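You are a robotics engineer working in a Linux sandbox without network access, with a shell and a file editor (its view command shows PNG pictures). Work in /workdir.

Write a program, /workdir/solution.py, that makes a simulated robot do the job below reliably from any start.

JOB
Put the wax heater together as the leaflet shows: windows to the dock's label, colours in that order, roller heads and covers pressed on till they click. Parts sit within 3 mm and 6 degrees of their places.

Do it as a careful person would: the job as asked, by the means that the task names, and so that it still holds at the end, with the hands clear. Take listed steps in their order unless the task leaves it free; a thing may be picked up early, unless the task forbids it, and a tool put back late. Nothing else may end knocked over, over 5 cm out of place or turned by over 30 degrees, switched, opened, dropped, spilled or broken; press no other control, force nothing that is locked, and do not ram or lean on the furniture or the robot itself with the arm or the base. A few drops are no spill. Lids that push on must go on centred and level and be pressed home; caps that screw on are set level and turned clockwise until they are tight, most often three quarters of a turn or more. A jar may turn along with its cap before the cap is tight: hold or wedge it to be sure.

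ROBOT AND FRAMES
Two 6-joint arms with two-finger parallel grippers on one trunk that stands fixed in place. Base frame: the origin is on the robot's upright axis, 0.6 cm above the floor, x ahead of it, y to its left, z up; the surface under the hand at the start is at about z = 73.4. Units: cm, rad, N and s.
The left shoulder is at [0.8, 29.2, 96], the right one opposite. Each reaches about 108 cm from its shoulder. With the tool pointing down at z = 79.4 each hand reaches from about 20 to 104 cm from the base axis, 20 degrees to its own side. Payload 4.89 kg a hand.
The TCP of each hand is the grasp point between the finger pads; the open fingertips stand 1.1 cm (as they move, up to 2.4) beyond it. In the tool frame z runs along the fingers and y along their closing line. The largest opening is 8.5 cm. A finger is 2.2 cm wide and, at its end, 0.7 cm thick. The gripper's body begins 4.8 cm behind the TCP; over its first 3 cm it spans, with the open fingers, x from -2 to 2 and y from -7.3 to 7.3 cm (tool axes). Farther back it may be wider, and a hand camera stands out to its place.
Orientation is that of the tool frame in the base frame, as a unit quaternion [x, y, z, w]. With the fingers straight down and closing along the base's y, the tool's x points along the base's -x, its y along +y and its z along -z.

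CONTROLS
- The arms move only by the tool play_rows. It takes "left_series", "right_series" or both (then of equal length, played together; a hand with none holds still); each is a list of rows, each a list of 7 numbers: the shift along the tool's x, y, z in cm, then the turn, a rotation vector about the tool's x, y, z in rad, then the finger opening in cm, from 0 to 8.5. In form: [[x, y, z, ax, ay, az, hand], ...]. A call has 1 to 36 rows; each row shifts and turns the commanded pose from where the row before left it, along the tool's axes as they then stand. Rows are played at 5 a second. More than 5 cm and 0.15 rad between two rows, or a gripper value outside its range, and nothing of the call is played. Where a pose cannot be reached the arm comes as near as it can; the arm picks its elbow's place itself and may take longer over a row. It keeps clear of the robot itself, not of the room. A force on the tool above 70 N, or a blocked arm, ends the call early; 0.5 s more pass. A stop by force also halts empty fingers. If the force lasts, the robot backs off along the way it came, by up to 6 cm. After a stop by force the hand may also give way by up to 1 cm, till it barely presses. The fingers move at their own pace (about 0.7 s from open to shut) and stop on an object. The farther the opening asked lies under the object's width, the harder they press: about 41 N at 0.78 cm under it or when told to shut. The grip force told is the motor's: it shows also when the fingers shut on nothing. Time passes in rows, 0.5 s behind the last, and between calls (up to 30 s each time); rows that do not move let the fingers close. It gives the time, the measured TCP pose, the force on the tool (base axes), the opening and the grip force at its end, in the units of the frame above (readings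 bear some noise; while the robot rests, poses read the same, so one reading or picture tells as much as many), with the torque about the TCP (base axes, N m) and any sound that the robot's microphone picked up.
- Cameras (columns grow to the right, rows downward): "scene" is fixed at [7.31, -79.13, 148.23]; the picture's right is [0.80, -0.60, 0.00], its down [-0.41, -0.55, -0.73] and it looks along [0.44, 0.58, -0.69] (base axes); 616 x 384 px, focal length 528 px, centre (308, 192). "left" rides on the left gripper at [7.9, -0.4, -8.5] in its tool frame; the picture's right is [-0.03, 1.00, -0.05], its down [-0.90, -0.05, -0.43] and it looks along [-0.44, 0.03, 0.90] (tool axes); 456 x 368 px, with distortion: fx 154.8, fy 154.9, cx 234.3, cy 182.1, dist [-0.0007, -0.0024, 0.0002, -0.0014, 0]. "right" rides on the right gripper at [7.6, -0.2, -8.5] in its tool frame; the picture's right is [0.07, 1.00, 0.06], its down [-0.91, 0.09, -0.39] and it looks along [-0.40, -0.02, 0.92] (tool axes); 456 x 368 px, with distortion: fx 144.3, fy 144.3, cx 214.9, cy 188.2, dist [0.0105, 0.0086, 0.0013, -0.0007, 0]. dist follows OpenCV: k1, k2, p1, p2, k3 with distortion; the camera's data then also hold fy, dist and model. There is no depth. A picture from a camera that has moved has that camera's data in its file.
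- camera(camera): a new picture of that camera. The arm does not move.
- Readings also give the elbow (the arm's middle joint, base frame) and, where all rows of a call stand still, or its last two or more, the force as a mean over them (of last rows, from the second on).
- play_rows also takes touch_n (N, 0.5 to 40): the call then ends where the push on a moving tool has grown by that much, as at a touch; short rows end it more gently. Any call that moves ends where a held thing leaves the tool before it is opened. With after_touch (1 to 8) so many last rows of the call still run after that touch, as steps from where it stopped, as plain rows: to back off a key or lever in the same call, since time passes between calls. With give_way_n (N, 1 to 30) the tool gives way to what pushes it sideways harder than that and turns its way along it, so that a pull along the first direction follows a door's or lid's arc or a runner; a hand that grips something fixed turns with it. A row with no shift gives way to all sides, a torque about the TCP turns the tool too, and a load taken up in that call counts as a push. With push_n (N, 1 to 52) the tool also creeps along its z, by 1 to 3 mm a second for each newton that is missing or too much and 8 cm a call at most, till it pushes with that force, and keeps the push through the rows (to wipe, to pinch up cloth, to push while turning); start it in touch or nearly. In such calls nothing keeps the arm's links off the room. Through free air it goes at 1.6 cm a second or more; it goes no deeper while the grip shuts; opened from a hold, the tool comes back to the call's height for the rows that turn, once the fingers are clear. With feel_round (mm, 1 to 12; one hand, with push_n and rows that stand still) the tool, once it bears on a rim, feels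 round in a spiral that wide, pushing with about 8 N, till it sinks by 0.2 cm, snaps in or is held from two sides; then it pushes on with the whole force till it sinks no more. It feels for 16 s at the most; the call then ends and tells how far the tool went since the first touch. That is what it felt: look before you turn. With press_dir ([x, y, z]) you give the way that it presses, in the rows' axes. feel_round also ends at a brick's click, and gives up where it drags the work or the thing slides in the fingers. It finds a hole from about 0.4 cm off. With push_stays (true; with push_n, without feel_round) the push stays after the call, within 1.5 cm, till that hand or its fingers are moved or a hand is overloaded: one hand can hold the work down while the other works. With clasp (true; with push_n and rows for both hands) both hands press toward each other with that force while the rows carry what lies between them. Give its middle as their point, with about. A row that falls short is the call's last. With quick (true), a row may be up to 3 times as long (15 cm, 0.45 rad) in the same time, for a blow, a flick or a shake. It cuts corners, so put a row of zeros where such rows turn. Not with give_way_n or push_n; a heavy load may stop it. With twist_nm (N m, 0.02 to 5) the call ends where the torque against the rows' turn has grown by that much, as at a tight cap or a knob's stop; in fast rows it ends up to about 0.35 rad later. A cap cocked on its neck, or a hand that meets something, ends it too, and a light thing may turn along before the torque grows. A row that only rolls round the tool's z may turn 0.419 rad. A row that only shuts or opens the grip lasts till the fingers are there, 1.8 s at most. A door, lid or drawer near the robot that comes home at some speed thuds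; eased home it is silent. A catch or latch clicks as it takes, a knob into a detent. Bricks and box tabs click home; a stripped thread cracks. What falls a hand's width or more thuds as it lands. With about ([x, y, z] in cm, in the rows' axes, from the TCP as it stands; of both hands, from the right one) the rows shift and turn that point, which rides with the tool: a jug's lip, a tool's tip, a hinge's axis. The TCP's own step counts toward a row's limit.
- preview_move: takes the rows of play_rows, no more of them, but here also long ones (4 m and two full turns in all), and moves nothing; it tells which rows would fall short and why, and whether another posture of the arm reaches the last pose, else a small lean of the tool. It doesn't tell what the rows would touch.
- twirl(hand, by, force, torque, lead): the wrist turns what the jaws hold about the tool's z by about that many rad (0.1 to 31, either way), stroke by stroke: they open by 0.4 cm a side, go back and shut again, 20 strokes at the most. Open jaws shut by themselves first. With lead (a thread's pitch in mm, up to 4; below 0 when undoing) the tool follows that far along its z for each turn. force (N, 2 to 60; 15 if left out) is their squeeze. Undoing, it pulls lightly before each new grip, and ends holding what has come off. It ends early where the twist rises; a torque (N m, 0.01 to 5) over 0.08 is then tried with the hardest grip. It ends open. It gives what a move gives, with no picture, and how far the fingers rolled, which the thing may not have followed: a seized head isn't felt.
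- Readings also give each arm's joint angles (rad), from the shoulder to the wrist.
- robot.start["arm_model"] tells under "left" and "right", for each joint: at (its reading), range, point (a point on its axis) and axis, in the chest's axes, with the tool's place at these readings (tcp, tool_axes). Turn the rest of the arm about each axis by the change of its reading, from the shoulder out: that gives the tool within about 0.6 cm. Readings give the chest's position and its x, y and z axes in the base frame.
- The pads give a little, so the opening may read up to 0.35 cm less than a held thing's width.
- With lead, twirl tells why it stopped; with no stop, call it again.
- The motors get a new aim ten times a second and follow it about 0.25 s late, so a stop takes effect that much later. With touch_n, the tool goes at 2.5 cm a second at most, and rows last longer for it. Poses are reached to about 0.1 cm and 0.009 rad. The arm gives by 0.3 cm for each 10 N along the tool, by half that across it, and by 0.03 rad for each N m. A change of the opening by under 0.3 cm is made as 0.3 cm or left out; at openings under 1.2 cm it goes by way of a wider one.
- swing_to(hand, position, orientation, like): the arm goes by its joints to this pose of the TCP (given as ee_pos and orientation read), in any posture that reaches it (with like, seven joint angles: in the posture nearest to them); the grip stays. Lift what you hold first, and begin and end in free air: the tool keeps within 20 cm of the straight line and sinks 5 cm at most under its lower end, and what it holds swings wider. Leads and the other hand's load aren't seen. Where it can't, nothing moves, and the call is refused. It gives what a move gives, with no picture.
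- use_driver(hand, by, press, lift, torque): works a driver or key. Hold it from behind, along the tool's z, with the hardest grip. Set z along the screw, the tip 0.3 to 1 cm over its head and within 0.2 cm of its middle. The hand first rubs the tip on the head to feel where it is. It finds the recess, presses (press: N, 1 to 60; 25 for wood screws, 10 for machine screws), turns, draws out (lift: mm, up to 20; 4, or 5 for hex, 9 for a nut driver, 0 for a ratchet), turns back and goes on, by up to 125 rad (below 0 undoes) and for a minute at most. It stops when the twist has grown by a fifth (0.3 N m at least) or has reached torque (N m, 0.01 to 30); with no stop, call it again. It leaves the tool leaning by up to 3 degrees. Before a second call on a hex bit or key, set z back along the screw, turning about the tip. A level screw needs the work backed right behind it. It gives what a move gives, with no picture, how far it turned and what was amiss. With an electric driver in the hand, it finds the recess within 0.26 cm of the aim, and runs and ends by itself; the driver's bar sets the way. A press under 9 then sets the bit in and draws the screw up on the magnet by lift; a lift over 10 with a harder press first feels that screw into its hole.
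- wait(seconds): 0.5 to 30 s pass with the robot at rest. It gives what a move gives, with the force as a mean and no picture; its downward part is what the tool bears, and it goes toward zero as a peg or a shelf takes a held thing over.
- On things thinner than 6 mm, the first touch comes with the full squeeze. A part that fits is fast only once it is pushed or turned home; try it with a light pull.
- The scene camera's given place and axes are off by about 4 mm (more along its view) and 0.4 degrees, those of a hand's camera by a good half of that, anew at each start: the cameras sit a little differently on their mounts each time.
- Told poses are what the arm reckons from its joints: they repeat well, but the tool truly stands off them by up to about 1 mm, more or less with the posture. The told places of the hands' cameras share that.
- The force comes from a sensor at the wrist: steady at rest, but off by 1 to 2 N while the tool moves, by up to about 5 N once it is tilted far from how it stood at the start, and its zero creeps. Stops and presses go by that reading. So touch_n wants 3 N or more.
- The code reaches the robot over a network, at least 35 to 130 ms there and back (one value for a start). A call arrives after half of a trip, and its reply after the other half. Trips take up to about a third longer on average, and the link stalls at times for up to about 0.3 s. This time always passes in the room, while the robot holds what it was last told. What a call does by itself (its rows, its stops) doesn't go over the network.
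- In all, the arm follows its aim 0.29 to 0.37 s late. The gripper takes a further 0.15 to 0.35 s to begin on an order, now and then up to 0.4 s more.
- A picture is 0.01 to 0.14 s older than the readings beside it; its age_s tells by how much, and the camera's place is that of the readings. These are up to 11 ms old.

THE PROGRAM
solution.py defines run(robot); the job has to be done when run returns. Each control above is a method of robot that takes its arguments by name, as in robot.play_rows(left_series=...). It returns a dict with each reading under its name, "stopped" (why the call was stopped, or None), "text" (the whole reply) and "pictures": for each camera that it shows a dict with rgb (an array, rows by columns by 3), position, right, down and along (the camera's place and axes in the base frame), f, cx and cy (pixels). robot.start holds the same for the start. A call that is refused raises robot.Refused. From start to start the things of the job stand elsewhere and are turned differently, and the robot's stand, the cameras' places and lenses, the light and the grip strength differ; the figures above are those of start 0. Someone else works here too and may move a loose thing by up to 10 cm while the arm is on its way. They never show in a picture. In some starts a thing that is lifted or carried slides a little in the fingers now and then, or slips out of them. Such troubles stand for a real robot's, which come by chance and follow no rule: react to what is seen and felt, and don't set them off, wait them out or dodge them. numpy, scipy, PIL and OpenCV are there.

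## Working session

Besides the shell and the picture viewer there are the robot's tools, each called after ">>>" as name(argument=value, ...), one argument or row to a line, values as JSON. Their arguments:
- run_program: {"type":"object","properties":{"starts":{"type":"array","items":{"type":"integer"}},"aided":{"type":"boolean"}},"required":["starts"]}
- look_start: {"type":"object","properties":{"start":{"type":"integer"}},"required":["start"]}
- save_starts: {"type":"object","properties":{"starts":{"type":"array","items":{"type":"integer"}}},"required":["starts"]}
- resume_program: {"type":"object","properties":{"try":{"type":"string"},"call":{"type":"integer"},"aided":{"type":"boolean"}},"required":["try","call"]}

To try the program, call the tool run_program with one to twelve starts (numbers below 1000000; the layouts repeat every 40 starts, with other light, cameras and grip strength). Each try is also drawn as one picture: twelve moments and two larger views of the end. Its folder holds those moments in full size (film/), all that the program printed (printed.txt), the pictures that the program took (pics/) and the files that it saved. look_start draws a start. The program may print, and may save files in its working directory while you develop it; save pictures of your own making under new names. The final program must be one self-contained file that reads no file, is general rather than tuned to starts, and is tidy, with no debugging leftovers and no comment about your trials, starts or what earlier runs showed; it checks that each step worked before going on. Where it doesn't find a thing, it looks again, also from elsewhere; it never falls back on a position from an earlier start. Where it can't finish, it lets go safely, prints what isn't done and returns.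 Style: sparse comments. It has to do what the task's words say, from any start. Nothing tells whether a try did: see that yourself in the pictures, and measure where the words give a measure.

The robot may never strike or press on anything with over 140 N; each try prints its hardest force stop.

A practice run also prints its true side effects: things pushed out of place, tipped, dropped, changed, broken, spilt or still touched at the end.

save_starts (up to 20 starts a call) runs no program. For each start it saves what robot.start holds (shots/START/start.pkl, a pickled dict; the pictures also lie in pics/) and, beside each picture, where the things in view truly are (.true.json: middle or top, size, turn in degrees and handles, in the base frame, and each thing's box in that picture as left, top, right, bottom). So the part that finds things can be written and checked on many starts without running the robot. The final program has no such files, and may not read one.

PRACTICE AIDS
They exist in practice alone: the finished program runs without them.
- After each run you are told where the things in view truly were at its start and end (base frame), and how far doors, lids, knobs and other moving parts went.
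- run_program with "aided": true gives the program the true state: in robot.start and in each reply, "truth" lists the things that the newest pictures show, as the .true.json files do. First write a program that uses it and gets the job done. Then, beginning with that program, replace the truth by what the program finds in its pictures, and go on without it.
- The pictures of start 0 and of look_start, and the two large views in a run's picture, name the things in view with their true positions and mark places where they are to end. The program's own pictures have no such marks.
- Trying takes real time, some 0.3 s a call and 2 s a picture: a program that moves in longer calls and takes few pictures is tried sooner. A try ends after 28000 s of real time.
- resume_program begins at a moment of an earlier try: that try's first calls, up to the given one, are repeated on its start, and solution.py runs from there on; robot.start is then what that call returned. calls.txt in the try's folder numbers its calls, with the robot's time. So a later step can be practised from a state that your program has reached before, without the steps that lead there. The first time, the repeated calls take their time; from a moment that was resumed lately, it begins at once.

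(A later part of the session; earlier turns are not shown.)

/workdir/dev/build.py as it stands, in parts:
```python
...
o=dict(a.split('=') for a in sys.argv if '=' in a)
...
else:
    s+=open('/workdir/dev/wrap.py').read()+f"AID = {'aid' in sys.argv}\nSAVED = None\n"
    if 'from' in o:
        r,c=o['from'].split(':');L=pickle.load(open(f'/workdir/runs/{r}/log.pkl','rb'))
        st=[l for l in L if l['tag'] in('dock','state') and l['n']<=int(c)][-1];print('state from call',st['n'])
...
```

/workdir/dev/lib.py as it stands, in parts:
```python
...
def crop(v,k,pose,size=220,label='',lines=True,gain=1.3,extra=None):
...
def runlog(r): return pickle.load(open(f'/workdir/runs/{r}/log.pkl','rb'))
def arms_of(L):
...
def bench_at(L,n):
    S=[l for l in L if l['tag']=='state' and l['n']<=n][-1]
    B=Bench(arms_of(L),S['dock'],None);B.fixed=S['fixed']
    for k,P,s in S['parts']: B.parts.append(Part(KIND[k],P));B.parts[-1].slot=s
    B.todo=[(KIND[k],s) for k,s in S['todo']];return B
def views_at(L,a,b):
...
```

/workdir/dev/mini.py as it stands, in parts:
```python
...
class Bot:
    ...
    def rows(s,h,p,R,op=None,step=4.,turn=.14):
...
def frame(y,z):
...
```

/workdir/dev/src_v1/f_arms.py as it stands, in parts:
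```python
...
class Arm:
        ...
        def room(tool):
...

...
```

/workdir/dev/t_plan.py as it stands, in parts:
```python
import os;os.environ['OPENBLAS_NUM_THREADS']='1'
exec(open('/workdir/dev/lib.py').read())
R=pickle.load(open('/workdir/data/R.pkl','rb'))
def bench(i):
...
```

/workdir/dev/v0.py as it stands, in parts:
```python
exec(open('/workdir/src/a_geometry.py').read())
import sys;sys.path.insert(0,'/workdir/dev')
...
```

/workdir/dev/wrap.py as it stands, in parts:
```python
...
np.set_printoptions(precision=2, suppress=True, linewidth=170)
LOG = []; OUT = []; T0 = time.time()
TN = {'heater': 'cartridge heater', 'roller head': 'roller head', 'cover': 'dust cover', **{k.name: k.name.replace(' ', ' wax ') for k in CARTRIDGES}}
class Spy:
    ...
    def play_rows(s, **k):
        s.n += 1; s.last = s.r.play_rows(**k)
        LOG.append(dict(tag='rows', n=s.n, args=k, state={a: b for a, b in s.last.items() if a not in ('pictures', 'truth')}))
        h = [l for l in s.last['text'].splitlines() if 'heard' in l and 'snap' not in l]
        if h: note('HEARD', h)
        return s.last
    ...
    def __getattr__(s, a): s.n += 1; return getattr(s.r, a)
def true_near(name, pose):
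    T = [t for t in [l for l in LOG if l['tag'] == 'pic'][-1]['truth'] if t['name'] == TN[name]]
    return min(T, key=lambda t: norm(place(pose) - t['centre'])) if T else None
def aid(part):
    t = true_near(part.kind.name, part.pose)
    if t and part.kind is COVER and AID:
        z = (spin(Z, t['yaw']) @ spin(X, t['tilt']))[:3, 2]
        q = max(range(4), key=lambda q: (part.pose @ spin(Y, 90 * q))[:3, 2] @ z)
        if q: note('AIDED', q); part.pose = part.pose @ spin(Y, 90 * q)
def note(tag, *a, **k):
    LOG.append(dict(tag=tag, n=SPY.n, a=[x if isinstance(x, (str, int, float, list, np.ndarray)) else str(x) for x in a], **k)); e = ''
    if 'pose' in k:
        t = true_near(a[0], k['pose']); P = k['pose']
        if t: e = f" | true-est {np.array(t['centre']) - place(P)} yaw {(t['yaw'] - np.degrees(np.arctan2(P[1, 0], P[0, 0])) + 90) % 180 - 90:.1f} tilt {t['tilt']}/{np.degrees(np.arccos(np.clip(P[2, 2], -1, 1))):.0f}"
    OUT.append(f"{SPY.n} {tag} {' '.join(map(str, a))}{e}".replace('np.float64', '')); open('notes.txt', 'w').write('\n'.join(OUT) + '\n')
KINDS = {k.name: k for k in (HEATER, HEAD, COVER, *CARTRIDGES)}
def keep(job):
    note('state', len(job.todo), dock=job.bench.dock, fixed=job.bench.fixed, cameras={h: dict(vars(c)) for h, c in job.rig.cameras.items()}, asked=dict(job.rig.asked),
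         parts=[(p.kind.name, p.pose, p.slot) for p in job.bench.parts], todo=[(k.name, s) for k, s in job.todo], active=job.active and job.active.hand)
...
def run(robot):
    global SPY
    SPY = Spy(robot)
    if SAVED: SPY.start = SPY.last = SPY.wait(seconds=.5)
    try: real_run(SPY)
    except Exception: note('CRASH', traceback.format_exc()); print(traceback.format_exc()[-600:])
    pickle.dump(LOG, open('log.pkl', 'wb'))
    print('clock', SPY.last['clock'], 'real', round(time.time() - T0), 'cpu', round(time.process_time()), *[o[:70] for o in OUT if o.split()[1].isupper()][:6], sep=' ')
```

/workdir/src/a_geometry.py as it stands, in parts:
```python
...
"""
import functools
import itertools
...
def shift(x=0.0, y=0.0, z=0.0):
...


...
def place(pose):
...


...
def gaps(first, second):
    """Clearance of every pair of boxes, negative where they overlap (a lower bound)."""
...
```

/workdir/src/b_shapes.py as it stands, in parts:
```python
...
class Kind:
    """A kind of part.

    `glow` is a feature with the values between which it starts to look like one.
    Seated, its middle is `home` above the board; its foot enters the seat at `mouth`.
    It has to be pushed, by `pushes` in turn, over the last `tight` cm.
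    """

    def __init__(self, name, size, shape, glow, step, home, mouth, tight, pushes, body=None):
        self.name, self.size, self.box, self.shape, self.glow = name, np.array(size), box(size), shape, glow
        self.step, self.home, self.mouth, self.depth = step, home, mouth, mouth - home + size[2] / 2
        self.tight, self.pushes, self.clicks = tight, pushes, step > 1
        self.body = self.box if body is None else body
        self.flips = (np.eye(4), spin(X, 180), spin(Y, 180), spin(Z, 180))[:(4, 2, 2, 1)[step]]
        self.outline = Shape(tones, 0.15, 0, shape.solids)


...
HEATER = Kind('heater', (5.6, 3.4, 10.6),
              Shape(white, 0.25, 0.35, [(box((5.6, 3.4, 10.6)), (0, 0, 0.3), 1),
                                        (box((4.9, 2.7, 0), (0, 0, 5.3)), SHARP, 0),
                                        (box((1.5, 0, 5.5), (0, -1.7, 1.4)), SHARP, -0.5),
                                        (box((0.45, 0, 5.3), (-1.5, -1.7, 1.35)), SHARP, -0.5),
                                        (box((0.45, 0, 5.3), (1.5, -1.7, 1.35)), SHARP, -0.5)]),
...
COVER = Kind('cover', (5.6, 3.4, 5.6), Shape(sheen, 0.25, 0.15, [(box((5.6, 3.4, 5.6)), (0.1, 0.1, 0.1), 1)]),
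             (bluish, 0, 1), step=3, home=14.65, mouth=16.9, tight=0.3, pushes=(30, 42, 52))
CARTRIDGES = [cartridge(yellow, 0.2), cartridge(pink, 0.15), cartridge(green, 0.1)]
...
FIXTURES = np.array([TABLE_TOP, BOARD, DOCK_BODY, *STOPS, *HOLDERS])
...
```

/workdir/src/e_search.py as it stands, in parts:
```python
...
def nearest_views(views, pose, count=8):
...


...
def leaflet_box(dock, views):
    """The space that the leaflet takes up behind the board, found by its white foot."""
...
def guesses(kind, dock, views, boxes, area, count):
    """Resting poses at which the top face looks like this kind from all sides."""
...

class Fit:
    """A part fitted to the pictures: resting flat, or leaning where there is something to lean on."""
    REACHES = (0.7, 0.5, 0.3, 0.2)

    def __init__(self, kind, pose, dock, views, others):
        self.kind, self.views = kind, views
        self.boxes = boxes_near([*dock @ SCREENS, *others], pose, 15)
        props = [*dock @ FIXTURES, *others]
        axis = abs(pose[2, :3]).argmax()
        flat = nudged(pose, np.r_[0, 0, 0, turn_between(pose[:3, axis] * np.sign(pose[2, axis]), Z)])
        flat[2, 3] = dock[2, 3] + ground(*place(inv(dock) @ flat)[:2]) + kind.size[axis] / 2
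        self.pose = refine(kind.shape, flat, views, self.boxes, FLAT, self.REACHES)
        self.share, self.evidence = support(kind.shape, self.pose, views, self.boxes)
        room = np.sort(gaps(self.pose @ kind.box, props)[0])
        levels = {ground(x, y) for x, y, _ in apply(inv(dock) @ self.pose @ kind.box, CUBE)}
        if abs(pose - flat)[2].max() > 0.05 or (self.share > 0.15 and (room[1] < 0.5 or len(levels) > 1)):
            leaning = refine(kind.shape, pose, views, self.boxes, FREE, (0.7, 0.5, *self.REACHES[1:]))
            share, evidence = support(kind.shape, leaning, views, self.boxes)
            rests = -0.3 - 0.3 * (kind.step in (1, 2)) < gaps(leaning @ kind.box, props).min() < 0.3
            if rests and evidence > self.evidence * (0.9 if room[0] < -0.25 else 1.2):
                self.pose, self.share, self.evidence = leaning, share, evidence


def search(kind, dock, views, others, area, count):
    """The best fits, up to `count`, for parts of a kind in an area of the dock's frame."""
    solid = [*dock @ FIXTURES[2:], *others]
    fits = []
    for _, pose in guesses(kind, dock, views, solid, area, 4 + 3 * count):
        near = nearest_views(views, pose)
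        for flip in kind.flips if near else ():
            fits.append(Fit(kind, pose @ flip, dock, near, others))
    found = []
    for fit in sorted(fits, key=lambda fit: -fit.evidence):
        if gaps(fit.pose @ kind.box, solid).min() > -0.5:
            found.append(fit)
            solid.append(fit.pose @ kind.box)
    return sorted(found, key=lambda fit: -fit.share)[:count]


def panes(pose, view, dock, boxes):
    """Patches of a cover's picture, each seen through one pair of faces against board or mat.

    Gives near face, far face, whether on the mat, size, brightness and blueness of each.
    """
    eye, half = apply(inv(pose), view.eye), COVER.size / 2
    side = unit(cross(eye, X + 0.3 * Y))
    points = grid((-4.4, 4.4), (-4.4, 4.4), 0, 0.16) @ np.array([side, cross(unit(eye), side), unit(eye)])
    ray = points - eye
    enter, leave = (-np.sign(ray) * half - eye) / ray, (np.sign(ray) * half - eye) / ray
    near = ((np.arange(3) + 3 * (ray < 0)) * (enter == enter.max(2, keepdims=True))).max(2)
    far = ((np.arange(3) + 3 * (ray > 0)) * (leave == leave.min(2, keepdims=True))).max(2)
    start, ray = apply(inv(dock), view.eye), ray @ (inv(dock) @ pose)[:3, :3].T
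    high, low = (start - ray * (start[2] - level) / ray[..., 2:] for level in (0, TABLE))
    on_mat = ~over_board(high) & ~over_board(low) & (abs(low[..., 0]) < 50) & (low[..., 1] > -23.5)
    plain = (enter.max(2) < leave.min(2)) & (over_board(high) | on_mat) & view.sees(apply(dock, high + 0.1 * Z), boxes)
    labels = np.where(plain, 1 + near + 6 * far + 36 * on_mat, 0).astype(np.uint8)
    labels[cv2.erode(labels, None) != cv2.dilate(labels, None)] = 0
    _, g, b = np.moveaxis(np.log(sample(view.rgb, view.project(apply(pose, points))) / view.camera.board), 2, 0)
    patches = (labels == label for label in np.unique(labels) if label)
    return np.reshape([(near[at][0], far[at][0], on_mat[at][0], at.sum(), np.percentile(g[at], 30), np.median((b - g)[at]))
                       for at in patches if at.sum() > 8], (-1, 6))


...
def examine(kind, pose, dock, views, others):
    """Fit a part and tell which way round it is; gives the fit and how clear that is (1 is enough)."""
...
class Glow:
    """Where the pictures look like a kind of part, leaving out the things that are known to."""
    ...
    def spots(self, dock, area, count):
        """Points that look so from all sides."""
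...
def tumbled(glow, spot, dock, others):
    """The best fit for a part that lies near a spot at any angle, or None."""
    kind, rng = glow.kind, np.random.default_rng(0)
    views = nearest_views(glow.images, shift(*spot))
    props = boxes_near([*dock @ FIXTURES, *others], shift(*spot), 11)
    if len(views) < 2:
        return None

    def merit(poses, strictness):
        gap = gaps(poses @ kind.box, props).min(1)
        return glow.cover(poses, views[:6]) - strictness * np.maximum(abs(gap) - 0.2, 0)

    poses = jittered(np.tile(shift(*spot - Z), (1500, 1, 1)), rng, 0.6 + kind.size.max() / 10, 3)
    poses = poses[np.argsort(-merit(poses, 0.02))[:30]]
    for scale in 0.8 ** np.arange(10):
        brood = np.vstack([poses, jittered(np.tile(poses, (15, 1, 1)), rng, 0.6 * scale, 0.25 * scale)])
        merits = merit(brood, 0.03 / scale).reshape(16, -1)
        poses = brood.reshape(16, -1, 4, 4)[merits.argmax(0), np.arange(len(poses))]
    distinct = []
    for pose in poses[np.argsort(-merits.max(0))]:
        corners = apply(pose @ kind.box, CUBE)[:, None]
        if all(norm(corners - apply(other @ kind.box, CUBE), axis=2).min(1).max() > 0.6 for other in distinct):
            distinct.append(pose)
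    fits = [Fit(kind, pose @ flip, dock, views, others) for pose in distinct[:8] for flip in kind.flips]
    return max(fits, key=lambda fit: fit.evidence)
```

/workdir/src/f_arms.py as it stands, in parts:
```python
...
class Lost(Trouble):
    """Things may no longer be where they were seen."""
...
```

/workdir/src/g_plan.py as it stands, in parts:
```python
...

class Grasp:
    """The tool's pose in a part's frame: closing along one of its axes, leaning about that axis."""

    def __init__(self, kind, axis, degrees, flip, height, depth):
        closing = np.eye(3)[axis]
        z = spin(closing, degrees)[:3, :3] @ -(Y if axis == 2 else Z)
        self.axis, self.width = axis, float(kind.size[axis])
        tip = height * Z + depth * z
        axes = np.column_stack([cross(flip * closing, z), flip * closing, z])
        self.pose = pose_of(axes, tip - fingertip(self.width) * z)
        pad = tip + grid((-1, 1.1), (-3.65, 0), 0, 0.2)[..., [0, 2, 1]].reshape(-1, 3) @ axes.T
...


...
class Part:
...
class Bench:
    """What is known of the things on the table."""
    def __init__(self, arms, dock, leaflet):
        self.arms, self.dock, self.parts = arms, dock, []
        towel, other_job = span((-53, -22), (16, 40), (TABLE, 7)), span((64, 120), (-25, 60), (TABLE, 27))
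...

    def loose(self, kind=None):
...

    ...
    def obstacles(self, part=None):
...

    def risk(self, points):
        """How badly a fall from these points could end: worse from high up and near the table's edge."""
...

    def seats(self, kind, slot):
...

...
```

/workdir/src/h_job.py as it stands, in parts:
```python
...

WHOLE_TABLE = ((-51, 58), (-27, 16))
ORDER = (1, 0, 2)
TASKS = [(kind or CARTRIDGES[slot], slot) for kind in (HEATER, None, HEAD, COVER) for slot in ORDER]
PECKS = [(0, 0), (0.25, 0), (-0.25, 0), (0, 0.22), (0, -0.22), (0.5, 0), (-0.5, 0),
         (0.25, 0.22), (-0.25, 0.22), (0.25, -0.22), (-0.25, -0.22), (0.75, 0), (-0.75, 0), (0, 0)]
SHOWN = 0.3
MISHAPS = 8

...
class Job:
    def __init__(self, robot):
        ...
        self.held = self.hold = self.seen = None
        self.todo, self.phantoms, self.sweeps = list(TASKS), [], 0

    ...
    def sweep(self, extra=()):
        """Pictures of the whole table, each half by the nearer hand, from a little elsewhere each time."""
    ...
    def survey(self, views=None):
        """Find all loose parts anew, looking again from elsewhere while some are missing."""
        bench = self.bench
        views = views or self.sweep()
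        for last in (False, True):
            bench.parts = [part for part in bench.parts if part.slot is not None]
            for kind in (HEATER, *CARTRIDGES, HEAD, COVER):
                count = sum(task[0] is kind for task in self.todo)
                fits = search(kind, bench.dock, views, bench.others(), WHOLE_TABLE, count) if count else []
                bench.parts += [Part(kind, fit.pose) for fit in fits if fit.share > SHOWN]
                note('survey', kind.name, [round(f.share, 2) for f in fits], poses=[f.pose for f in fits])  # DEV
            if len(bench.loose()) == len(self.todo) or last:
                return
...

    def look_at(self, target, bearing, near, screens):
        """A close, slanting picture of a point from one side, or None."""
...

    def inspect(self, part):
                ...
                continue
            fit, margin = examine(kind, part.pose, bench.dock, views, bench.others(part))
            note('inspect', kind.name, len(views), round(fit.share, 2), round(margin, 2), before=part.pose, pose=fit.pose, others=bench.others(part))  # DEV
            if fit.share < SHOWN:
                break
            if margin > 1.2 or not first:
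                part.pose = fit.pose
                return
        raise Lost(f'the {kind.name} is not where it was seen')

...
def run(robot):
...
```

```bash
cd /workdir && python3 - <<'E'
p='/workdir/src/e_search.py';s=open(p).read()
s=s.replace('''class Fit:
''','''def footing(kind, pose, dock, others):
    """Gap to the nearest thing. The dock and its stacks are hollow, so a part may reach into them."""
    props = np.array([*dock @ FIXTURES, *others])
    x, y, z = place(inv(dock) @ props).T
    gap = gaps(pose @ kind.box, props)[0]
    return np.where((abs(x) < 9) & (abs(y) < 0.3) & (z > 1), np.maximum(gap, 0), gap).min()


class Fit:
''')
s=s.replace("rests = -0.3 - 0.3 * (kind.step in (1, 2)) < gaps(leaning @ kind.box, props).min() < 0.3","rests = -0.5 < footing(kind, leaning, dock, others) < 0.3")
a=s.index("def search(");b=s.index("def panes(")
s=s[:a]+'''def resting(kind, dock, views, others, area, count):
    """Fits for up to `count` parts of a kind that rest on a face in an area of the dock's frame."""
    for _, pose in guesses(kind, dock, views, [*dock @ FIXTURES[2:], *others], area, 4 + 3 * count):
        near = nearest_views(views, pose)
        for flip in kind.flips if near else ():
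            yield Fit(kind, pose @ flip, dock, near, others)


'''+s[b:]
s=s.replace('''    """The best fit for a part that lies near a spot at any angle, or None."""''','''    """Fits for a part that lies near a spot at any angle."""''')
s=s.replace('''    if len(views) < 2:
        return None

    def merit''','''    if len(views) < 2 or not props:
        return []

    def merit''')
s=s.replace('''    fits = [Fit(kind, pose @ flip, dock, views, others) for pose in distinct[:8] for flip in kind.flips]
    return max(fits, key=lambda fit: fit.evidence)
''','''    return [Fit(kind, pose @ flip, dock, views, others) for pose in distinct[:8] for flip in kind.flips]
''')
open(p,'w').write(s)

p='/workdir/src/b_shapes.py';s=open(p).read()
s=s.replace("        self.outline =","        self.sure = (0.55, 0.4, 0.45, 0.4)[step]\n        self.outline =")
s=s.replace('''    Seated, its middle is''','''    A fit that shows the share `sure` of its edges is beyond doubt.
    Seated, its middle is''')
open(p,'w').write(s)

p='/workdir/src/g_plan.py';s=open(p).read()
s=s.replace("self.arms, self.dock, self.parts = arms, dock, []","self.arms, self.dock, self.parts, self.phantoms = arms, dock, [], []")
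s=s.replace('''    def risk(self''','''    def glow(self, kind, views, part=None):
        lookalikes = self.fixed[-3:] if kind in CARTRIDGES else self.obstacles(part)[2 if kind is COVER else 3:]
        return Glow(kind, views, lookalikes)

    def admit(self, fits, count, least):
        """Take the best of these fits for parts, as long as they leave each other room."""
        def merit(fit):
            doubts = sum(kind is fit.kind and norm(spot - place(fit.pose)) < 2 for kind, spot in self.phantoms)
            return fit.share - 0.1 * doubts

        found = []
        for fit in sorted(fits, key=lambda fit: -fit.evidence):
            twins = (other.kind is fit.kind and norm(place(other.pose - fit.pose)) < 2 for other in self.parts + found)
            others = self.others() + [other.pose @ other.kind.box for other in found]
            if merit(fit) > least and not any(twins) and footing(fit.kind, fit.pose, self.dock, others) > -0.5:
                found.append(fit)
        for fit in sorted(found, key=merit, reverse=True)[:count]:
            self.parts.append(Part(fit.kind, fit.pose))
            note('found', fit.kind.name, round(fit.share, 2), least, pose=fit.pose)  # DEV

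    def locate(self, tasks, views):
        """Find the parts for these tasks: first those that are plain to see, then tumbled ones."""
        self.parts = [part for part in self.parts if part.slot is not None]
        counts = collections.Counter(kind for kind, _ in tasks)
        for kind, count in counts.items():
            self.admit(resting(kind, self.dock, views, self.others(), WHOLE_TABLE, count), count, kind.sure)
        for kind, count in (counts - collections.Counter(part.kind for part in self.loose())).items():
            glow, others = self.glow(kind, views), self.others()
            fits = list(resting(kind, self.dock, views, others, WHOLE_TABLE, count))
            for spot in glow.spots(self.dock, WHOLE_TABLE, 2 + count):
                fits += tumbled(glow, spot, self.dock, others)
            for slot, height in itertools.product(range(3), np.arange(0, kind.depth, 0.8)):
                pose = shift(z=height) @ self.seats(kind, slot)[0]
                if kind.step == tasks[0][0].step and nearest_views(views, pose):
                    fits.append(Fit(kind, pose, self.dock, nearest_views(views, pose), others))
            self.admit(fits, count, SHOWN)

    def risk(self''')
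s=s.replace("class Grasp:","WHOLE_TABLE = ((-51, 58), (-27, 16))\nSHOWN = 0.3\n\n\nclass Grasp:")
open(p,'w').write(s)

p='/workdir/src/a_geometry.py';s=open(p).read()
s=s.replace("import functools","import collections\nimport functools");open(p,'w').write(s)

p='/workdir/src/h_job.py';s=open(p).read()
s=s.replace("WHOLE_TABLE = ((-51, 58), (-27, 16))\n","").replace("SHOWN = 0.3\n","")
s=s.replace("self.todo, self.phantoms, self.sweeps = list(TASKS), [], 0","self.todo, self.sweeps = list(TASKS), 0")
a=s.index("        bench = self.bench\n        views = views or self.sweep()");b=s.index("    def look_at(")
s=s[:a]+'''        views = views or self.sweep()
        keep(self, 'survey', len(views))  # DEV
        self.bench.locate(self.todo, views)
        if len(self.bench.loose()) < len(self.todo):
            views += self.sweep()
            keep(self, 'survey', len(views))  # DEV
            self.bench.locate(self.todo, views)

'''+s[b:]
s=s.replace('''            fit, margin = examine(kind, part.pose, bench.dock, views, bench.others(part))
''','''            fit, margin = examine(kind, part.pose, bench.dock, views, bench.others(part))
            if fit.share < kind.sure + 0.1:
                fits = [fit, *tumbled(bench.glow(kind, views, part), place(part.pose), bench.dock, bench.others(part))]
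                fit, margin = examine(kind, max(fits, key=lambda fit: fit.evidence).pose, bench.dock, views, bench.others(part))
''')
s=s.replace('''        raise Lost(f'the {kind.name} is not where it was seen')''','''        bench.phantoms.append((kind, place(part.pose)))
        raise Lost(f'the {kind.name} is not where it was seen')''')
open(p,'w').write(s)

p='/workdir/dev/wrap.py';s=open(p).read()
s=s.replace('''def keep(job):
    note('state', len(job.todo),''','''def keep(job, tag='state', *a):
    global JOB; JOB = job
    note(tag, len(job.todo), *a,''')
s=s.replace('''        s.n += 1; s.last = s.r.play_rows(**k)
''','''        key = [a for a in k if 'series' in a][0]; rows = k[key]
        drop = DROP and JOB and JOB.held and len(k) == 1 and len(rows) > 9 and rows[0][6] == 0 and DICE.random() < DROP * len(rows) / 36
        if drop:
            i = DICE.integers(1, len(rows) - 3); w = min(s.last[key.split('_')[0] + '_opening'] + 1.5, 8.5)
            k[key] = rows[:i] + [[*r[:6], w] for r in rows[i:i + 4]] + [[0.] * 7] * 3
        s.n += 1; s.last = s.r.play_rows(**k)
        if drop: note('drop', JOB.held.kind.name, int(i), len(rows)); s.last['stopped'] = s.last['stopped'] or 'test drop'
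''')
s=s.replace("LOG = []; OUT = [];","JOB = None; LOG = []; OUT = [];")
s=s.replace("    global SPY\n    SPY = Spy(robot)","    global SPY, DICE\n    SPY = Spy(robot); DICE = np.random.default_rng(int(abs(sum(robot.start['left_ee_pos'])) * 100))")
s=s.replace('''    T = [t for t in [l for l in LOG if l['tag'] == 'pic'][-1]['truth'] if t['name'] == TN[name]]
''','''    T = [t for l in [l for l in LOG if l['tag'] == 'pic'][-back:] for t in l['truth'] if t['name'] == TN[name]]
''').replace("def true_near(name, pose):","def true_near(name, pose, back=1):").replace("t = true_near(a[0], k['pose'])","t = true_near(a[0], k['pose'], {'found': 12, 'inspect': 3}.get(tag, 1))")
a=s.index("def aid(");b=s.index("def note(");s=s[:a]+s[b:]
s=s.replace("*[o[:70] for o in OUT if o.split()[1].isupper()][:6]","*[o[:50] for o in OUT if o.split()[1] in ('TROUBLE', 'CRASH') and 'test drop' not in o][:3]")
open(p,'w').write(s)
p='/workdir/dev/build.py';s=open(p).read()
s=s.replace('''f"AID = {'aid' in sys.argv}\\nSAVED = None\\n"''','''f"DROP = {o.get('drop',0)}\\nSAVED = None\\n"+(f"MISHAPS = {o['mishaps']}\\n" if 'mishaps' in o else '')''')
open(p,'w').write(s)
p='/workdir/dev/lib.py';s=open(p).read()
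s=s.replace("if l['tag']=='state' and l['n']<=n","if l['tag'] in('state','survey') and 'parts' in l and l['n']<=n")
s+='''NOTES=[]
def note(*a,**k): NOTES.append((a,k))
'''
open(p,'w').write(s)
E
cat > /tmp/t.py <<'E'
import sys;sys.path.insert(0,'dev')
from lib import *
L=runlog('011_start15');D=[l for l in L if l['tag']=='dock'][0];d=D['dock']
V=views_at(L,160,184);B=Bench(arms_of(L),d,leaflet_box(d,V));print(len(V))
for s in range(3): B.parts.append(Part(HEATER,B.seats(HEATER,s)[0]));B.parts[-1].slot=s
import cProfile,pstats
cProfile.run("B.locate(TASKS[3:],V)",'/tmp/prof')
st=pstats.Stats('/tmp/prof').stats
print({k[2]:round(v[3],1) for k,v in st.items() if k[2] in('locate','resting','tumbled','spots','glow','merit')})
for a,k in NOTES: print(a,place(inv(d)@k['pose']),k['pose'][2,:3])
p=B.loose(CARTRIDGES[1])[0]
cv2.imwrite('/tmp/m.png',np.hstack([crop(v,p.kind,p.pose) for v in nearest_views(V,p.pose,5)]))
E
OPENBLAS_NUM_THREADS=1 python3 /tmp/t.py
```

```text
12
{'locate': 17.5, 'tumbled': 4.3, 'spots': 0.4, 'glow': 0.1, 'merit': 0.7, 'resting': 9.7}
('found', 'yellow cartridge', np.float64(0.68), 0.4) [33.53 -1.5   4.4 ] [ 0. -0.  1.]
('found', 'roller head', np.float64(0.75), 0.45) [-25.31 -14.27   1.15] [ 0. -1.  0.]
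('found', 'roller head', np.float64(0.67), 0.45) [ 15.58 -17.33   1.15] [ 0. -1. -0.]
('found', 'roller head', np.float64(0.66), 0.45) [-18.66  -9.17   1.15] [ 0. -1.  0.]
('found', 'cover', np.float64(0.57), 0.4) [  8.39 -19.73   1.7 ] [ 0.  1. -0.]
('found', 'cover', np.float64(0.5), 0.4) [ 34.12 -17.61   0.5 ] [ 0.  1. -0.]
('found', 'cover', np.float64(0.47), 0.4) [ 5.17 10.57  1.7 ] [0. 1. 0.]
('found', 'pink cartridge', np.float64(0.77), 0.3) [16.21  2.24  4.31] [-0.92  0.02  0.39]
('found', 'green cartridge', np.float64(0.44), 0.3) [ 3.47 -0.24 14.56] [0.87 0.49 0.1 ]
```

View /tmp/m.png

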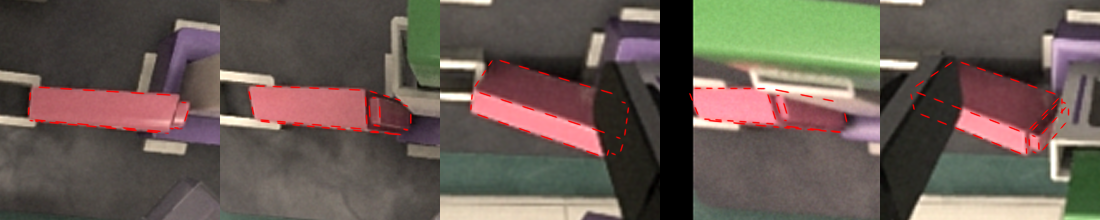

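```bash
cd /workdir && python3 dev/build.py mishaps=4
```

```text
1777 lines
```

>>> run_program(
  starts=[2,3,6,8,15,18],
  aided=true,
)

```text
start 2: the program ran to its end; ended at 1241 s after 571 calls; force stops 0; side effects: none; picture: runs/016_start2/film.png
truly, at the start (base frame, cm): cartridge heater middle [44.3, -0.7, 81.4], turned 175.0 degrees; yellow wax cartridge middle [61.5, -39.7, 76.1], turned -180.0 degrees; cartridge heater middle [75.2, 10.9, 81.4], turned -97.0 degrees; pink wax cartridge middle [67.2, -38.3, 76.1], turned -174.0 degrees; cartridge heater middle [66.4, 32.8, 80.2], turned 131.0 degrees; green wax cartridge middle [45.2, -42.1, 76.1], turned -15.0 degrees; roller head middle [53.3, 29.0, 77.3], turned -48.0 degrees; dust cover middle [51.4, 13.0, 77.8], turned 162.0 degrees; roller head middle [68.1, -19.9, 77.3], turned 64.0 degrees; dust cover middle [48.7, -8.3, 78.9], turned 84.0 degrees; roller head middle [75.0, 26.4, 77.3], turned 111.0 degrees; dust cover middle [74.3, -22.8, 77.8], turned 22.0 degrees; black job board middle [60.8, -1.2, 76.6], turned -91.0 degrees; heater dock middle [65.3, -1.2, 77.9], turned -91.0 degrees
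truly, at the end (base frame, cm): cartridge heater middle [65.5, 6.3, 82.6], turned -91.0 degrees; yellow wax cartridge middle [65.5, 6.3, 85.4], turned -91.0 degrees; cartridge heater middle [65.3, -1.3, 82.6], turned -91.0 degrees; pink wax cartridge middle [65.3, -1.2, 85.4], turned 89.0 degrees; cartridge heater middle [65.1, -8.9, 82.6], turned -91.0 degrees; green wax cartridge middle [65.1, -8.8, 85.4], turned 89.0 degrees; roller head middle [65.3, -1.2, 91.6], turned 89.0 degrees; dust cover middle [65.5, 6.3, 90.8], turned 89.0 degrees; roller head middle [65.0, -8.8, 91.6], turned 89.0 degrees; dust cover middle [65.1, -8.9, 90.8], turned -91.0 degrees; roller head middle [65.5, 6.3, 91.6], turned 89.0 degrees; dust cover middle [65.3, -1.3, 90.8], turned 89.0 degrees
clock 1241.4 real 1128 cpu 67 355 TROUBLE the roller head has been moved 439 TROUBLE stopped in row 25 (right hand): the he

start 3: the program ran to its end; ended at 1226 s after 595 calls; force stops 0; side effects: none; picture: runs/016_start3/film.png
truly, at the start (base frame, cm): cartridge heater middle [54.8, 28.4, 81.2], turned 17.0 degrees; yellow wax cartridge middle [49.6, -33.6, 80.3], turned 133.0 degrees; cartridge heater middle [71.2, 15.6, 81.2], turned -96.0 degrees; pink wax cartridge middle [57.3, -26.1, 81.5], turned 75.0 degrees; cartridge heater middle [66.3, 25.5, 81.2], turned 132.0 degrees; green wax cartridge middle [58.1, -35.6, 80.3], turned 150.0 degrees; roller head middle [71.2, -2.0, 77.0], turned -158.0 degrees; dust cover middle [43.5, 4.7, 77.6], turned -21.0 degrees; roller head middle [48.3, 13.4, 77.0], turned -38.0 degrees; dust cover middle [49.2, 20.4, 77.6], turned -31.0 degrees; roller head middle [73.5, 5.9, 77.0], turned 129.0 degrees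; dust cover middle [51.4, -15.5, 77.6], turned 109.0 degrees; heater dock middle [61.7, -1.9, 77.7], turned -105.0 degrees; black job board middle [57.3, -0.7, 76.4], turned -105.0 degrees; wax heater leaflet middle [89.3, -14.2, 87.9], turned -119.0 degrees
truly, at the end (base frame, cm): cartridge heater middle [59.7, -9.2, 82.4], turned -105.0 degrees; yellow wax cartridge middle [63.6, 5.5, 85.1], turned 75.0 degrees; cartridge heater middle [61.7, -1.8, 82.4], turned -105.0 degrees; pink wax cartridge middle [61.8, -1.9, 85.1], turned 75.0 degrees; cartridge heater middle [63.6, 5.5, 82.4], turned -105.0 degrees; green wax cartridge middle [59.7, -9.1, 85.1], turned 75.0 degrees; roller head middle [59.7, -9.1, 91.3], turned 75.0 degrees; dust cover middle [63.6, 5.5, 90.5], turned 75.0 degrees; roller head middle [61.8, -1.9, 91.3], turned 75.0 degrees; dust cover middle [59.7, -9.2, 90.5], turned 76.0 degrees; roller head middle [63.6, 5.5, 91.3], turned 76.0 degrees; dust cover middle [61.7, -1.8, 90.5], turned 76.0 degrees; pump head middle [52.4, -79.9, 81.5], turned -105.0 degrees
clock 1225.9 real 1122 cpu 73 87 TROUBLE stopped in row 10 (left hand): the held 182 TROUBLE stopped in row 8 (right hand): the hel 322 TROUBLE the roller head has been moved

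start 6: the program ran to its end; ended at 1027 s after 445 calls; force stops 0; side effects: none; picture: runs/016_start6/film.png
truly, at the start (base frame, cm): cartridge heater middle [38.6, -13.3, 80.5], turned 122.0 degrees; yellow wax cartridge middle [44.7, -39.2, 80.9], turned 5.0 degrees; cartridge heater middle [32.0, 23.2, 79.3], turned -46.0 degrees; pink wax cartridge middle [55.7, -39.0, 80.9], turned -170.0 degrees; cartridge heater middle [57.1, 18.9, 80.5], turned 58.0 degrees; green wax cartridge middle [37.0, -34.7, 80.9], turned 91.0 degrees; roller head middle [40.6, 24.2, 75.2], turned -161.0 degrees; dust cover middle [35.1, -0.3, 76.9], turned 86.0 degrees; roller head middle [61.0, 9.5, 76.4], turned -73.0 degrees; dust cover middle [53.7, -28.3, 76.9], turned 93.0 degrees; roller head middle [35.8, 7.9, 76.4], turned 12.0 degrees; dust cover middle [61.6, -13.3, 76.9], turned -89.0 degrees; heater dock middle [52.4, -9.8, 77.0], turned -89.0 degrees; wax heater leaflet middle [77.5, -7.2, 87.3], turned -92.0 degrees; black job board middle [47.9, -9.9, 75.7], turned -89.0 degrees; towel middle [77.5, 26.8, 76.5], its own corners [[87.6, 30.4, 76.3], [83.9, 20.4, 74.3], [84.2, 21.5, 74.9], [71.4, 39.2, 75.2]], 23% lying open
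truly, at the end (base frame, cm): cartridge heater middle [52.6, -17.4, 81.7], turned -89.0 degrees; yellow wax cartridge middle [52.3, -2.2, 84.5], turned 91.0 degrees; cartridge heater middle [52.4, -9.8, 81.7], turned -89.0 degrees; pink wax cartridge middle [52.4, -9.8, 84.5], turned -89.0 degrees; cartridge heater middle [52.3, -2.2, 81.7], turned -88.0 degrees; green wax cartridge middle [52.6, -17.4, 84.5], turned 91.0 degrees; roller head middle [52.3, -2.2, 90.7], turned 91.0 degrees; dust cover middle [52.4, -9.8, 89.9], turned 91.0 degrees; roller head middle [52.6, -17.4, 90.7], turned 92.0 degrees; dust cover middle [52.6, -17.4, 89.9], turned 91.0 degrees; roller head middle [52.4, -9.8, 90.7], turned 91.0 degrees; dust cover middle [52.3, -2.2, 89.9], turned 91.0 degrees
clock 1027.2 real 961 cpu 55 299 TROUBLE the roller head has been moved

start 8: the program ran to its end; ended at 970 s after 430 calls; force stops 0; side effects: none; picture: runs/016_start8/film.png
truly, at the start (base frame, cm): cartridge heater middle [36.7, 20.2, 80.9], turned -69.0 degrees; yellow wax cartridge middle [43.1, -34.0, 80.0], turned -74.0 degrees; cartridge heater middle [37.1, 8.0, 80.9], turned -130.0 degrees; pink wax cartridge middle [51.8, -24.8, 81.2], turned 84.0 degrees; cartridge heater middle [51.5, 24.7, 80.9], turned -112.0 degrees; green wax cartridge middle [50.3, -34.1, 80.0], turned 16.0 degrees; roller head middle [65.0, 22.8, 76.7], turned -119.0 degrees; dust cover middle [37.9, -28.6, 77.3], turned 143.0 degrees; roller head middle [61.0, 3.5, 76.7], turned 109.0 degrees; dust cover middle [33.3, 0.3, 77.3], turned -166.0 degrees; roller head middle [32.3, 30.1, 75.5], turned 86.0 degrees; dust cover middle [59.8, -10.1, 77.3], turned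 -76.0 degrees; heater dock middle [52.2, -0.3, 77.4], turned -96.0 degrees; wax heater leaflet middle [78.3, -11.4, 87.6], turned -86.0 degrees; black job board middle [47.7, 0.2, 76.1], turned -96.0 degrees; towel middle [81.5, 33.1, 76.8], its own corners [[91.9, 35.4, 76.6], [87.0, 25.9, 74.6], [87.5, 27.0, 75.2], [76.9, 46.1, 75.5]], 23% lying open
truly, at the end (base frame, cm): cartridge heater middle [52.2, -0.3, 82.1], turned -96.0 degrees; yellow wax cartridge middle [52.9, 7.4, 84.8], turned -96.0 degrees; cartridge heater middle [51.4, -7.7, 82.1], turned -96.0 degrees; pink wax cartridge middle [52.2, -0.4, 84.8], turned 84.0 degrees; cartridge heater middle [52.9, 7.4, 82.1], turned -95.0 degrees; green wax cartridge middle [51.4, -7.8, 84.8], turned 84.0 degrees; roller head middle [52.9, 7.4, 91.0], turned 84.0 degrees; dust cover middle [51.4, -7.7, 90.2], turned 85.0 degrees; roller head middle [51.4, -7.8, 91.0], turned 85.0 degrees; dust cover middle [52.2, -0.3, 90.2], turned 84.0 degrees; roller head middle [52.2, -0.4, 91.0], turned 84.0 degrees; dust cover middle [52.9, 7.4, 90.2], turned 85.0 degrees; pump head middle [55.5, -78.8, 81.2], turned -96.0 degrees; torn diaphragm middle [66.1, -64.7, 75.4], turned -51.0 degrees
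clock 970.2 real 948 cpu 48

start 15: the program ran to its end; ended at 926 s after 443 calls; force stops 0; side effects: none; picture: runs/016_start15/film.png
truly, at the start (base frame, cm): cartridge heater middle [33.1, 0.4, 81.4], turned -45.0 degrees; yellow wax cartridge middle [55.4, -34.4, 80.5], turned -156.0 degrees; cartridge heater middle [40.2, 30.2, 80.2], turned -2.0 degrees; pink wax cartridge middle [57.7, -25.0, 81.7], turned 97.0 degrees; cartridge heater middle [54.9, 27.0, 81.4], turned -94.0 degrees; green wax cartridge middle [60.4, -17.7, 81.7], turned -174.0 degrees; roller head middle [41.0, 16.5, 77.2], turned 136.0 degrees; dust cover middle [39.6, -37.0, 76.6], turned 40.0 degrees; roller head middle [37.4, -18.6, 77.2], turned 170.0 degrees; dust cover middle [34.1, -11.8, 77.8], turned -86.0 degrees; roller head middle [35.2, 22.3, 77.2], turned 94.0 degrees; dust cover middle [63.7, -4.7, 77.8], turned -24.0 degrees; heater dock middle [52.5, -0.9, 77.9], turned -83.0 degrees; black job board middle [48.1, -1.5, 76.6], turned -83.0 degrees; wax heater leaflet middle [80.9, -3.3, 88.1], turned -81.0 degrees; towel middle [73.6, 38.2, 77.3], its own corners [[83.2, 42.8, 77.1], [80.6, 32.4, 75.2], [80.8, 33.6, 75.7], [66.1, 49.8, 76.0]], 23% lying open
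truly, at the end (base frame, cm): cartridge heater middle [51.6, 6.6, 82.6], turned -83.0 degrees; yellow wax cartridge middle [51.7, 6.7, 85.3], turned -83.0 degrees; cartridge heater middle [53.6, -8.5, 82.6], turned -83.0 degrees; pink wax cartridge middle [59.4, -16.1, 78.4], turned -6.0 degrees; cartridge heater middle [52.6, -1.0, 82.6], turned -83.0 degrees; green wax cartridge middle [53.6, -8.6, 85.3], turned -82.0 degrees; roller head middle [41.0, 16.5, 77.2], turned 136.0 degrees; dust cover middle [39.6, -37.0, 76.6], turned 40.0 degrees; roller head middle [37.4, -18.6, 77.2], turned 170.0 degrees; dust cover middle [34.1, -11.8, 77.8], turned -86.0 degrees; roller head middle [35.2, 22.3, 77.2], turned 94.0 degrees; dust cover middle [37.8, 3.2, 77.8], turned -83.0 degrees
Not done: pink cartridge in slot 2
Not done: roller head in slot 2
Not done: roller head in slot 1
Not done: roller head in slot 3
Not done: cover in slot 2
Not done: cover in slot 1
Not done: cover in slot 3
clock 925.9 real 810 cpu 83 61 TROUBLE stopped in row 10 (right hand): the hel 174 TROUBLE the heater is not home 241 TROUBLE the heater is not where it was seen

start 18: the program ran to its end; ended at 697 s after 303 calls; force stops 0; side effects: none; picture: runs/016_start18/film.png
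truly, at the start (base frame, cm): cartridge heater middle [48.3, 27.2, 79.9], turned -20.0 degrees; yellow wax cartridge middle [82.9, -40.0, 75.7], turned -173.0 degrees; cartridge heater middle [46.5, 15.2, 81.1], turned -71.0 degrees; pink wax cartridge middle [85.0, -19.3, 81.4], turned 123.0 degrees; cartridge heater middle [53.4, 20.2, 81.1], turned -147.0 degrees; green wax cartridge middle [95.1, -29.9, 76.9], turned 122.0 degrees; roller head middle [41.7, 11.6, 76.9], turned -10.0 degrees; dust cover middle [84.2, -7.7, 77.5], turned 109.0 degrees; roller head middle [53.7, -8.7, 76.9], turned -61.0 degrees; dust cover middle [59.5, -15.5, 77.5], turned 24.0 degrees; roller head middle [66.6, 22.8, 76.9], turned -13.0 degrees; dust cover middle [65.9, -20.4, 77.5], turned 47.0 degrees; heater dock middle [69.9, 0.1, 77.6], turned -57.0 degrees; black job board middle [66.2, -2.4, 76.3], turned -57.0 degrees; towel middle [71.9, 44.5, 77.1], its own corners [[78.5, 52.8, 76.8], [80.7, 42.3, 74.9], [80.4, 43.5, 75.5], [60.1, 51.7, 75.7]], 23% lying open; wax heater leaflet middle [94.1, 15.9, 87.9], turned -46.0 degrees
truly, at the end (base frame, cm): cartridge heater middle [70.0, 0.1, 82.3], turned -57.0 degrees; cartridge heater middle [74.2, -6.2, 82.3], turned -57.0 degrees; green wax cartridge middle [74.2, -6.2, 85.0], turned -57.0 degrees; dust cover middle [84.2, -7.7, 77.5], turned 109.0 degrees; dust cover middle [59.6, -15.5, 77.5], turned 24.0 degrees; roller head middle [65.8, 6.5, 91.3], turned 123.0 degrees; dust cover middle [65.9, -20.4, 77.5], turned 47.0 degrees; heater dock middle [70.0, 0.1, 77.6], turned -57.0 degrees; wax heater leaflet middle [94.1, 15.9, 87.9], turned -46.0 degrees; black job board middle [66.2, -2.4, 76.3], turned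 -57.0 degrees
truly, parts that move: flat card box lid flap turns from 90 (shut) to 0 (open) degrees: 0 at the start, 0 to 0 on the way, 0 at the end
Stopped: no free way to park an arm
Not done: cover in slot 2
Not done: cover in slot 1
Not done: cover in slot 3
clock 697.2 real 742 cpu 84 299 TROUBLE there is no room to take the cover 300 TROUBLE no free way to park an arm 301 TROUBLE no free way to park an arm
```

```bash
cd /workdir; cat > dev/ev.sh <<'E'
#!/bin/bash
# events of runs
for d in "$@"; do echo "== $d"; grep -E "^[0-9]+ ([A-Z]+|drop) |found .* 0.3( |$)" runs/$d/notes.txt | grep -v HEARD | sed 's/; the commanded.*//;s/stopped in row//;s/true-est//;s/roller //;s/ cartridge//' | cut -c1-110; done
E
chmod +x dev/ev.sh; dev/ev.sh 016_start{2,3,6,8,15,18}; sed -n '/^61 TROUBLE/,/^241 /p' runs/016_start15/notes.txt | grep -v "found \(cover\|roller\|[ygp]\)" | cut -c1-130
```

```text
== 016_start2
47 found heater 0.81 0.55 |  [-0.04  0.07 -0.01] yaw 0.3 tilt 0/0
47 found green 0.53 0.4 |  [0.01 0.3  0.04] yaw 0.8 tilt 90/90
139 MOVE green 0.25
180 PRESSED green -0.1 False
198 MOVE cover 0.25
217 MOVE yellow -0.1
261 MOVE pink 0.25
353 MOVE head 0.25
355 TROUBLE the head has been moved
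390 MOVE head 0.25
439 TROUBLE  25 (right hand): the held thing left the tool
512 PECK cover inf
532 MOVE cover 0.25
== 016_start3
47 found head 0.65 0.45 |  [0.05 0.05 0.04] yaw 0.3 tilt 90/90
87 TROUBLE  10 (left hand): the held thing left the tool
182 TROUBLE  8 (right hand): the held thing left the tool
209 found head 0.63 0.45 |  [0.04 0.09 0.04] yaw 0.3 tilt 90/90
264 PRESSED yellow -0.08 False
274 MOVE pink 0.25
322 TROUBLE the head has been moved
350 found head 0.64 0.45 |  [0.04 0.09 0.04] yaw 0.3 tilt 90/90
390 TROUBLE  16 (left hand): the held thing left the tool
425 MOVE head 0.25
468 MOVE head 0.25
510 MOVE cover 0.25
517 SLID cover |  [-0.03  0.01  0.08] yaw -0.1 tilt 90/89
== 016_start6
48 found heater 0.78 0.55 |  [ 0.12 -0.03  0.04] yaw 0.3 tilt 0/0
56 MOVE cover early
75 MOVE cover early
297 MOVE head 0.25
299 TROUBLE the head has been moved
334 MOVE head 0.25
== 016_start8
47 found head 0.72 0.45 |  [0.08 0.06 0.04] yaw 0.3 tilt 90/90
55 MOVE head early
76 MOVE cover early
297 MOVE head 0.25
393 MOVE cover 0.25
== 016_start15
47 found head 0.75 0.45 |  [ 0.09 -0.03 -0.03] yaw 0.3 tilt 90/90
47 found cover 0.52 0.4 |  [-0.02  0.01  0.02] yaw 0.3 tilt 90/90
61 TROUBLE  10 (right hand): the held thing left the tool
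88 found heater 0.75 0.55 |  [ 0.   -0.02  0.02] yaw 0.3 tilt 0/0
88 found green 0.59 0.4 |  [-0.04 -0.07  0.02] yaw 0.3 tilt 0/0
88 found cover 0.48 0.4 |  [ 0.02 -0.04  0.02] yaw 0.3 tilt 90/90
172 PRESSED heater -1.22 False
174 TROUBLE the heater is not home
201 found heater 0.34 0.3 |  [-17.39   1.14   2.  ] yaw 26.1 tilt 0/124
220 MOVE cover 0.25
241 TROUBLE the heater is not where it was seen
268 found cover 0.59 0.4 |  [ 0.01 -0.04  0.02] yaw 0.3 tilt 90/90
284 MOVE heater 0.25
374 TROUBLE  12 (right hand): the held thing left the tool
442 TROUBLE  5 (right hand): the held thing left the tool
== 016_start18
48 found heater 0.61 0.55 |  [-0.09  0.03 -0.02] yaw 0.3 tilt 0/0
48 found head 0.61 0.45 |  [-0.06 -0.1  -0.07] yaw 0.3 tilt 90/90
183 MOVE green 0.25
299 MOVE cover 0.25
299 MOVE cover -0.1
299 TROUBLE there is no room to take the cover
300 TROUBLE no free way to park an arm
301 TROUBLE no free way to park an arm
302 TROUBLE no free way to park an arm
303 TROUBLE no free way to park an arm
61 TROUBLE stopped in row 10 (right hand): the held thing left the tool; the commanded pose is now the measured one
88 survey 12 12
88 found heater 0.77 0.55 | true-est [-0.01 -0.04  0.02] yaw -0.6 tilt 0/0
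88 found heater 0.75 0.55 | true-est [ 0.   -0.02  0.02] yaw 0.3 tilt 0/0
88 found heater 0.75 0.55 | true-est [-0.01 -0.03  0.02] yaw -0.2 tilt 0/0
88 state 12
96 inspect heater 4 0.82 1.84 | true-est [-0.   -0.05  0.02] yaw -0.3 tilt 0/0
98 hover heater 0.8 left y 0 0 5.7 | true-est [-0.   -0.05  0.02] yaw -0.3 tilt 0/0
101 gripped heater 3.41 0.8 0.1 | true-est [ 0.04 -0.05  0.02] yaw -0.6 tilt 0/0
103 carried heater 3.41 0.77 0.1 | true-est [0.02 0.02 0.06] yaw -0.5 tilt 1/0
104   over [-0.01 -0.01  4.27] [0.1, -0.5, -1.7] False 
105   mouth [-0.    0.03  1.68] [-0.2, -0.4, -1.5] False 
106   lower [-0.03  0.01  0.02] [-0.3, -0.3, -1.4] False 
107   light [ 0.02  0.09 -0.06] [-4.4, 3.0, 19.7] False 
108   press [ 0.03  0.1  -0.06] [-6.2, 4.8, 22.9] False 
112 released heater | true-est [ 0.07 -0.08 -0.03] yaw -0.5 tilt 0/0
112 state 11
120 inspect heater 4 0.76 1.81 | true-est [0.01 0.02 0.02] yaw 0.4 tilt 0/0
123 hover heater 0.67 right y 0 0 5.7 | true-est [0.01 0.02 0.02] yaw 0.4 tilt 0/0
126 gripped heater 3.41 0.83 0.3 | true-est [-0.01  0.01  0.02] yaw 0.3 tilt 0/0
128 carried heater 3.41 0.82 0.0 | true-est [-0.03 -0.01  0.05] yaw -0.5 tilt 0/0
129   over [ 0.04 -0.02  4.37] [0.2, 0.0, -0.8] False 
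130   mouth [ 0.03 -0.    1.72] [0.2, 0.4, -0.5] False 
131   lower [-0.01 -0.02 -0.02] [0.2, 0.1, -0.6] False 
132   light [ 0.01  0.02 -0.03] [-2.7, -4.5, 18.3] False 
133   press [-0.01  0.06 -0.07] [-2.0, -6.8, 24.6] False 
137 released heater | true-est [ 0.06  0.08 -0.03] yaw -0.5 tilt 0/0
137 state 10
148 inspect heater 4 0.82 2.07 | true-est [ 0.01 -0.02  0.02] yaw -0.1 tilt 0/0
153 hover heater 0.75 right y 0 0 5.7 | true-est [ 0.01 -0.02  0.02] yaw -0.1 tilt 0/0
156 gripped heater 3.41 0.86 0.2 | true-est [ 0.01 -0.01  0.02] yaw 0.1 tilt 0/0
158 carried heater 3.41 0.77 1.2 | true-est [ 0.03 -0.04 -0.51] yaw 0.3 tilt 0/0
159   over [-0.04  0.01  4.37] [0.3, 0.1, -1.1] False 
160   mouth [ 0.03 -0.06  1.69] [0.2, 0.5, -0.9] False 
161   lower [-0.02  0.02  0.45] [0.6, -0.2, 0.9] False stopped in row 6 
162   light [-0.03  0.05  0.44] [-3.1, -1.5, 16.9] False 
163   press [-0.04  0.05  0.43] [-4.7, -3.2, 24.6] False 
167 released heater | true-est [ 0.08  0.05 -0.03] yaw -0.5 tilt 0/0
172 PRESSED heater -1.22 False
174 TROUBLE the heater is not home
201 survey 10 12
201 found heater 0.34 0.3 | true-est [-17.39   1.14   2.  ] yaw 26.1 tilt 0/124
201 state 10
209 inspect heater 4 0.32 2.58 | true-est [-20.11  -1.42   1.99] yaw -8.5 tilt 0/139
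220 inspect cover 4 0.52 4.75 | true-est [ 0.02 -0.05  0.02] yaw 0.2 tilt 90/90
220 MOVE cover 0.25
224 hover cover 0.38 left x 0 0 6.2 | true-est [ 0.02 -0.05  0.02] yaw 0.2 tilt 90/90
227 gripped cover 5.59 0.65 0.2 | true-est [-0.   -0.04  0.02] yaw 0.1 tilt 90/90
229 carried cover 5.59 0.66 0.4 | true-est [ 0.04  0.03 -0.06] yaw -0.5 tilt 91/90
233 released cover | true-est [-0.07 -0.01  0.02] yaw -0.5 tilt 90/90
233 state 10
241 inspect heater 4 0.21 41.52 | true-est [-21.99  -0.57   2.51] yaw -5.3 tilt 0/176
```

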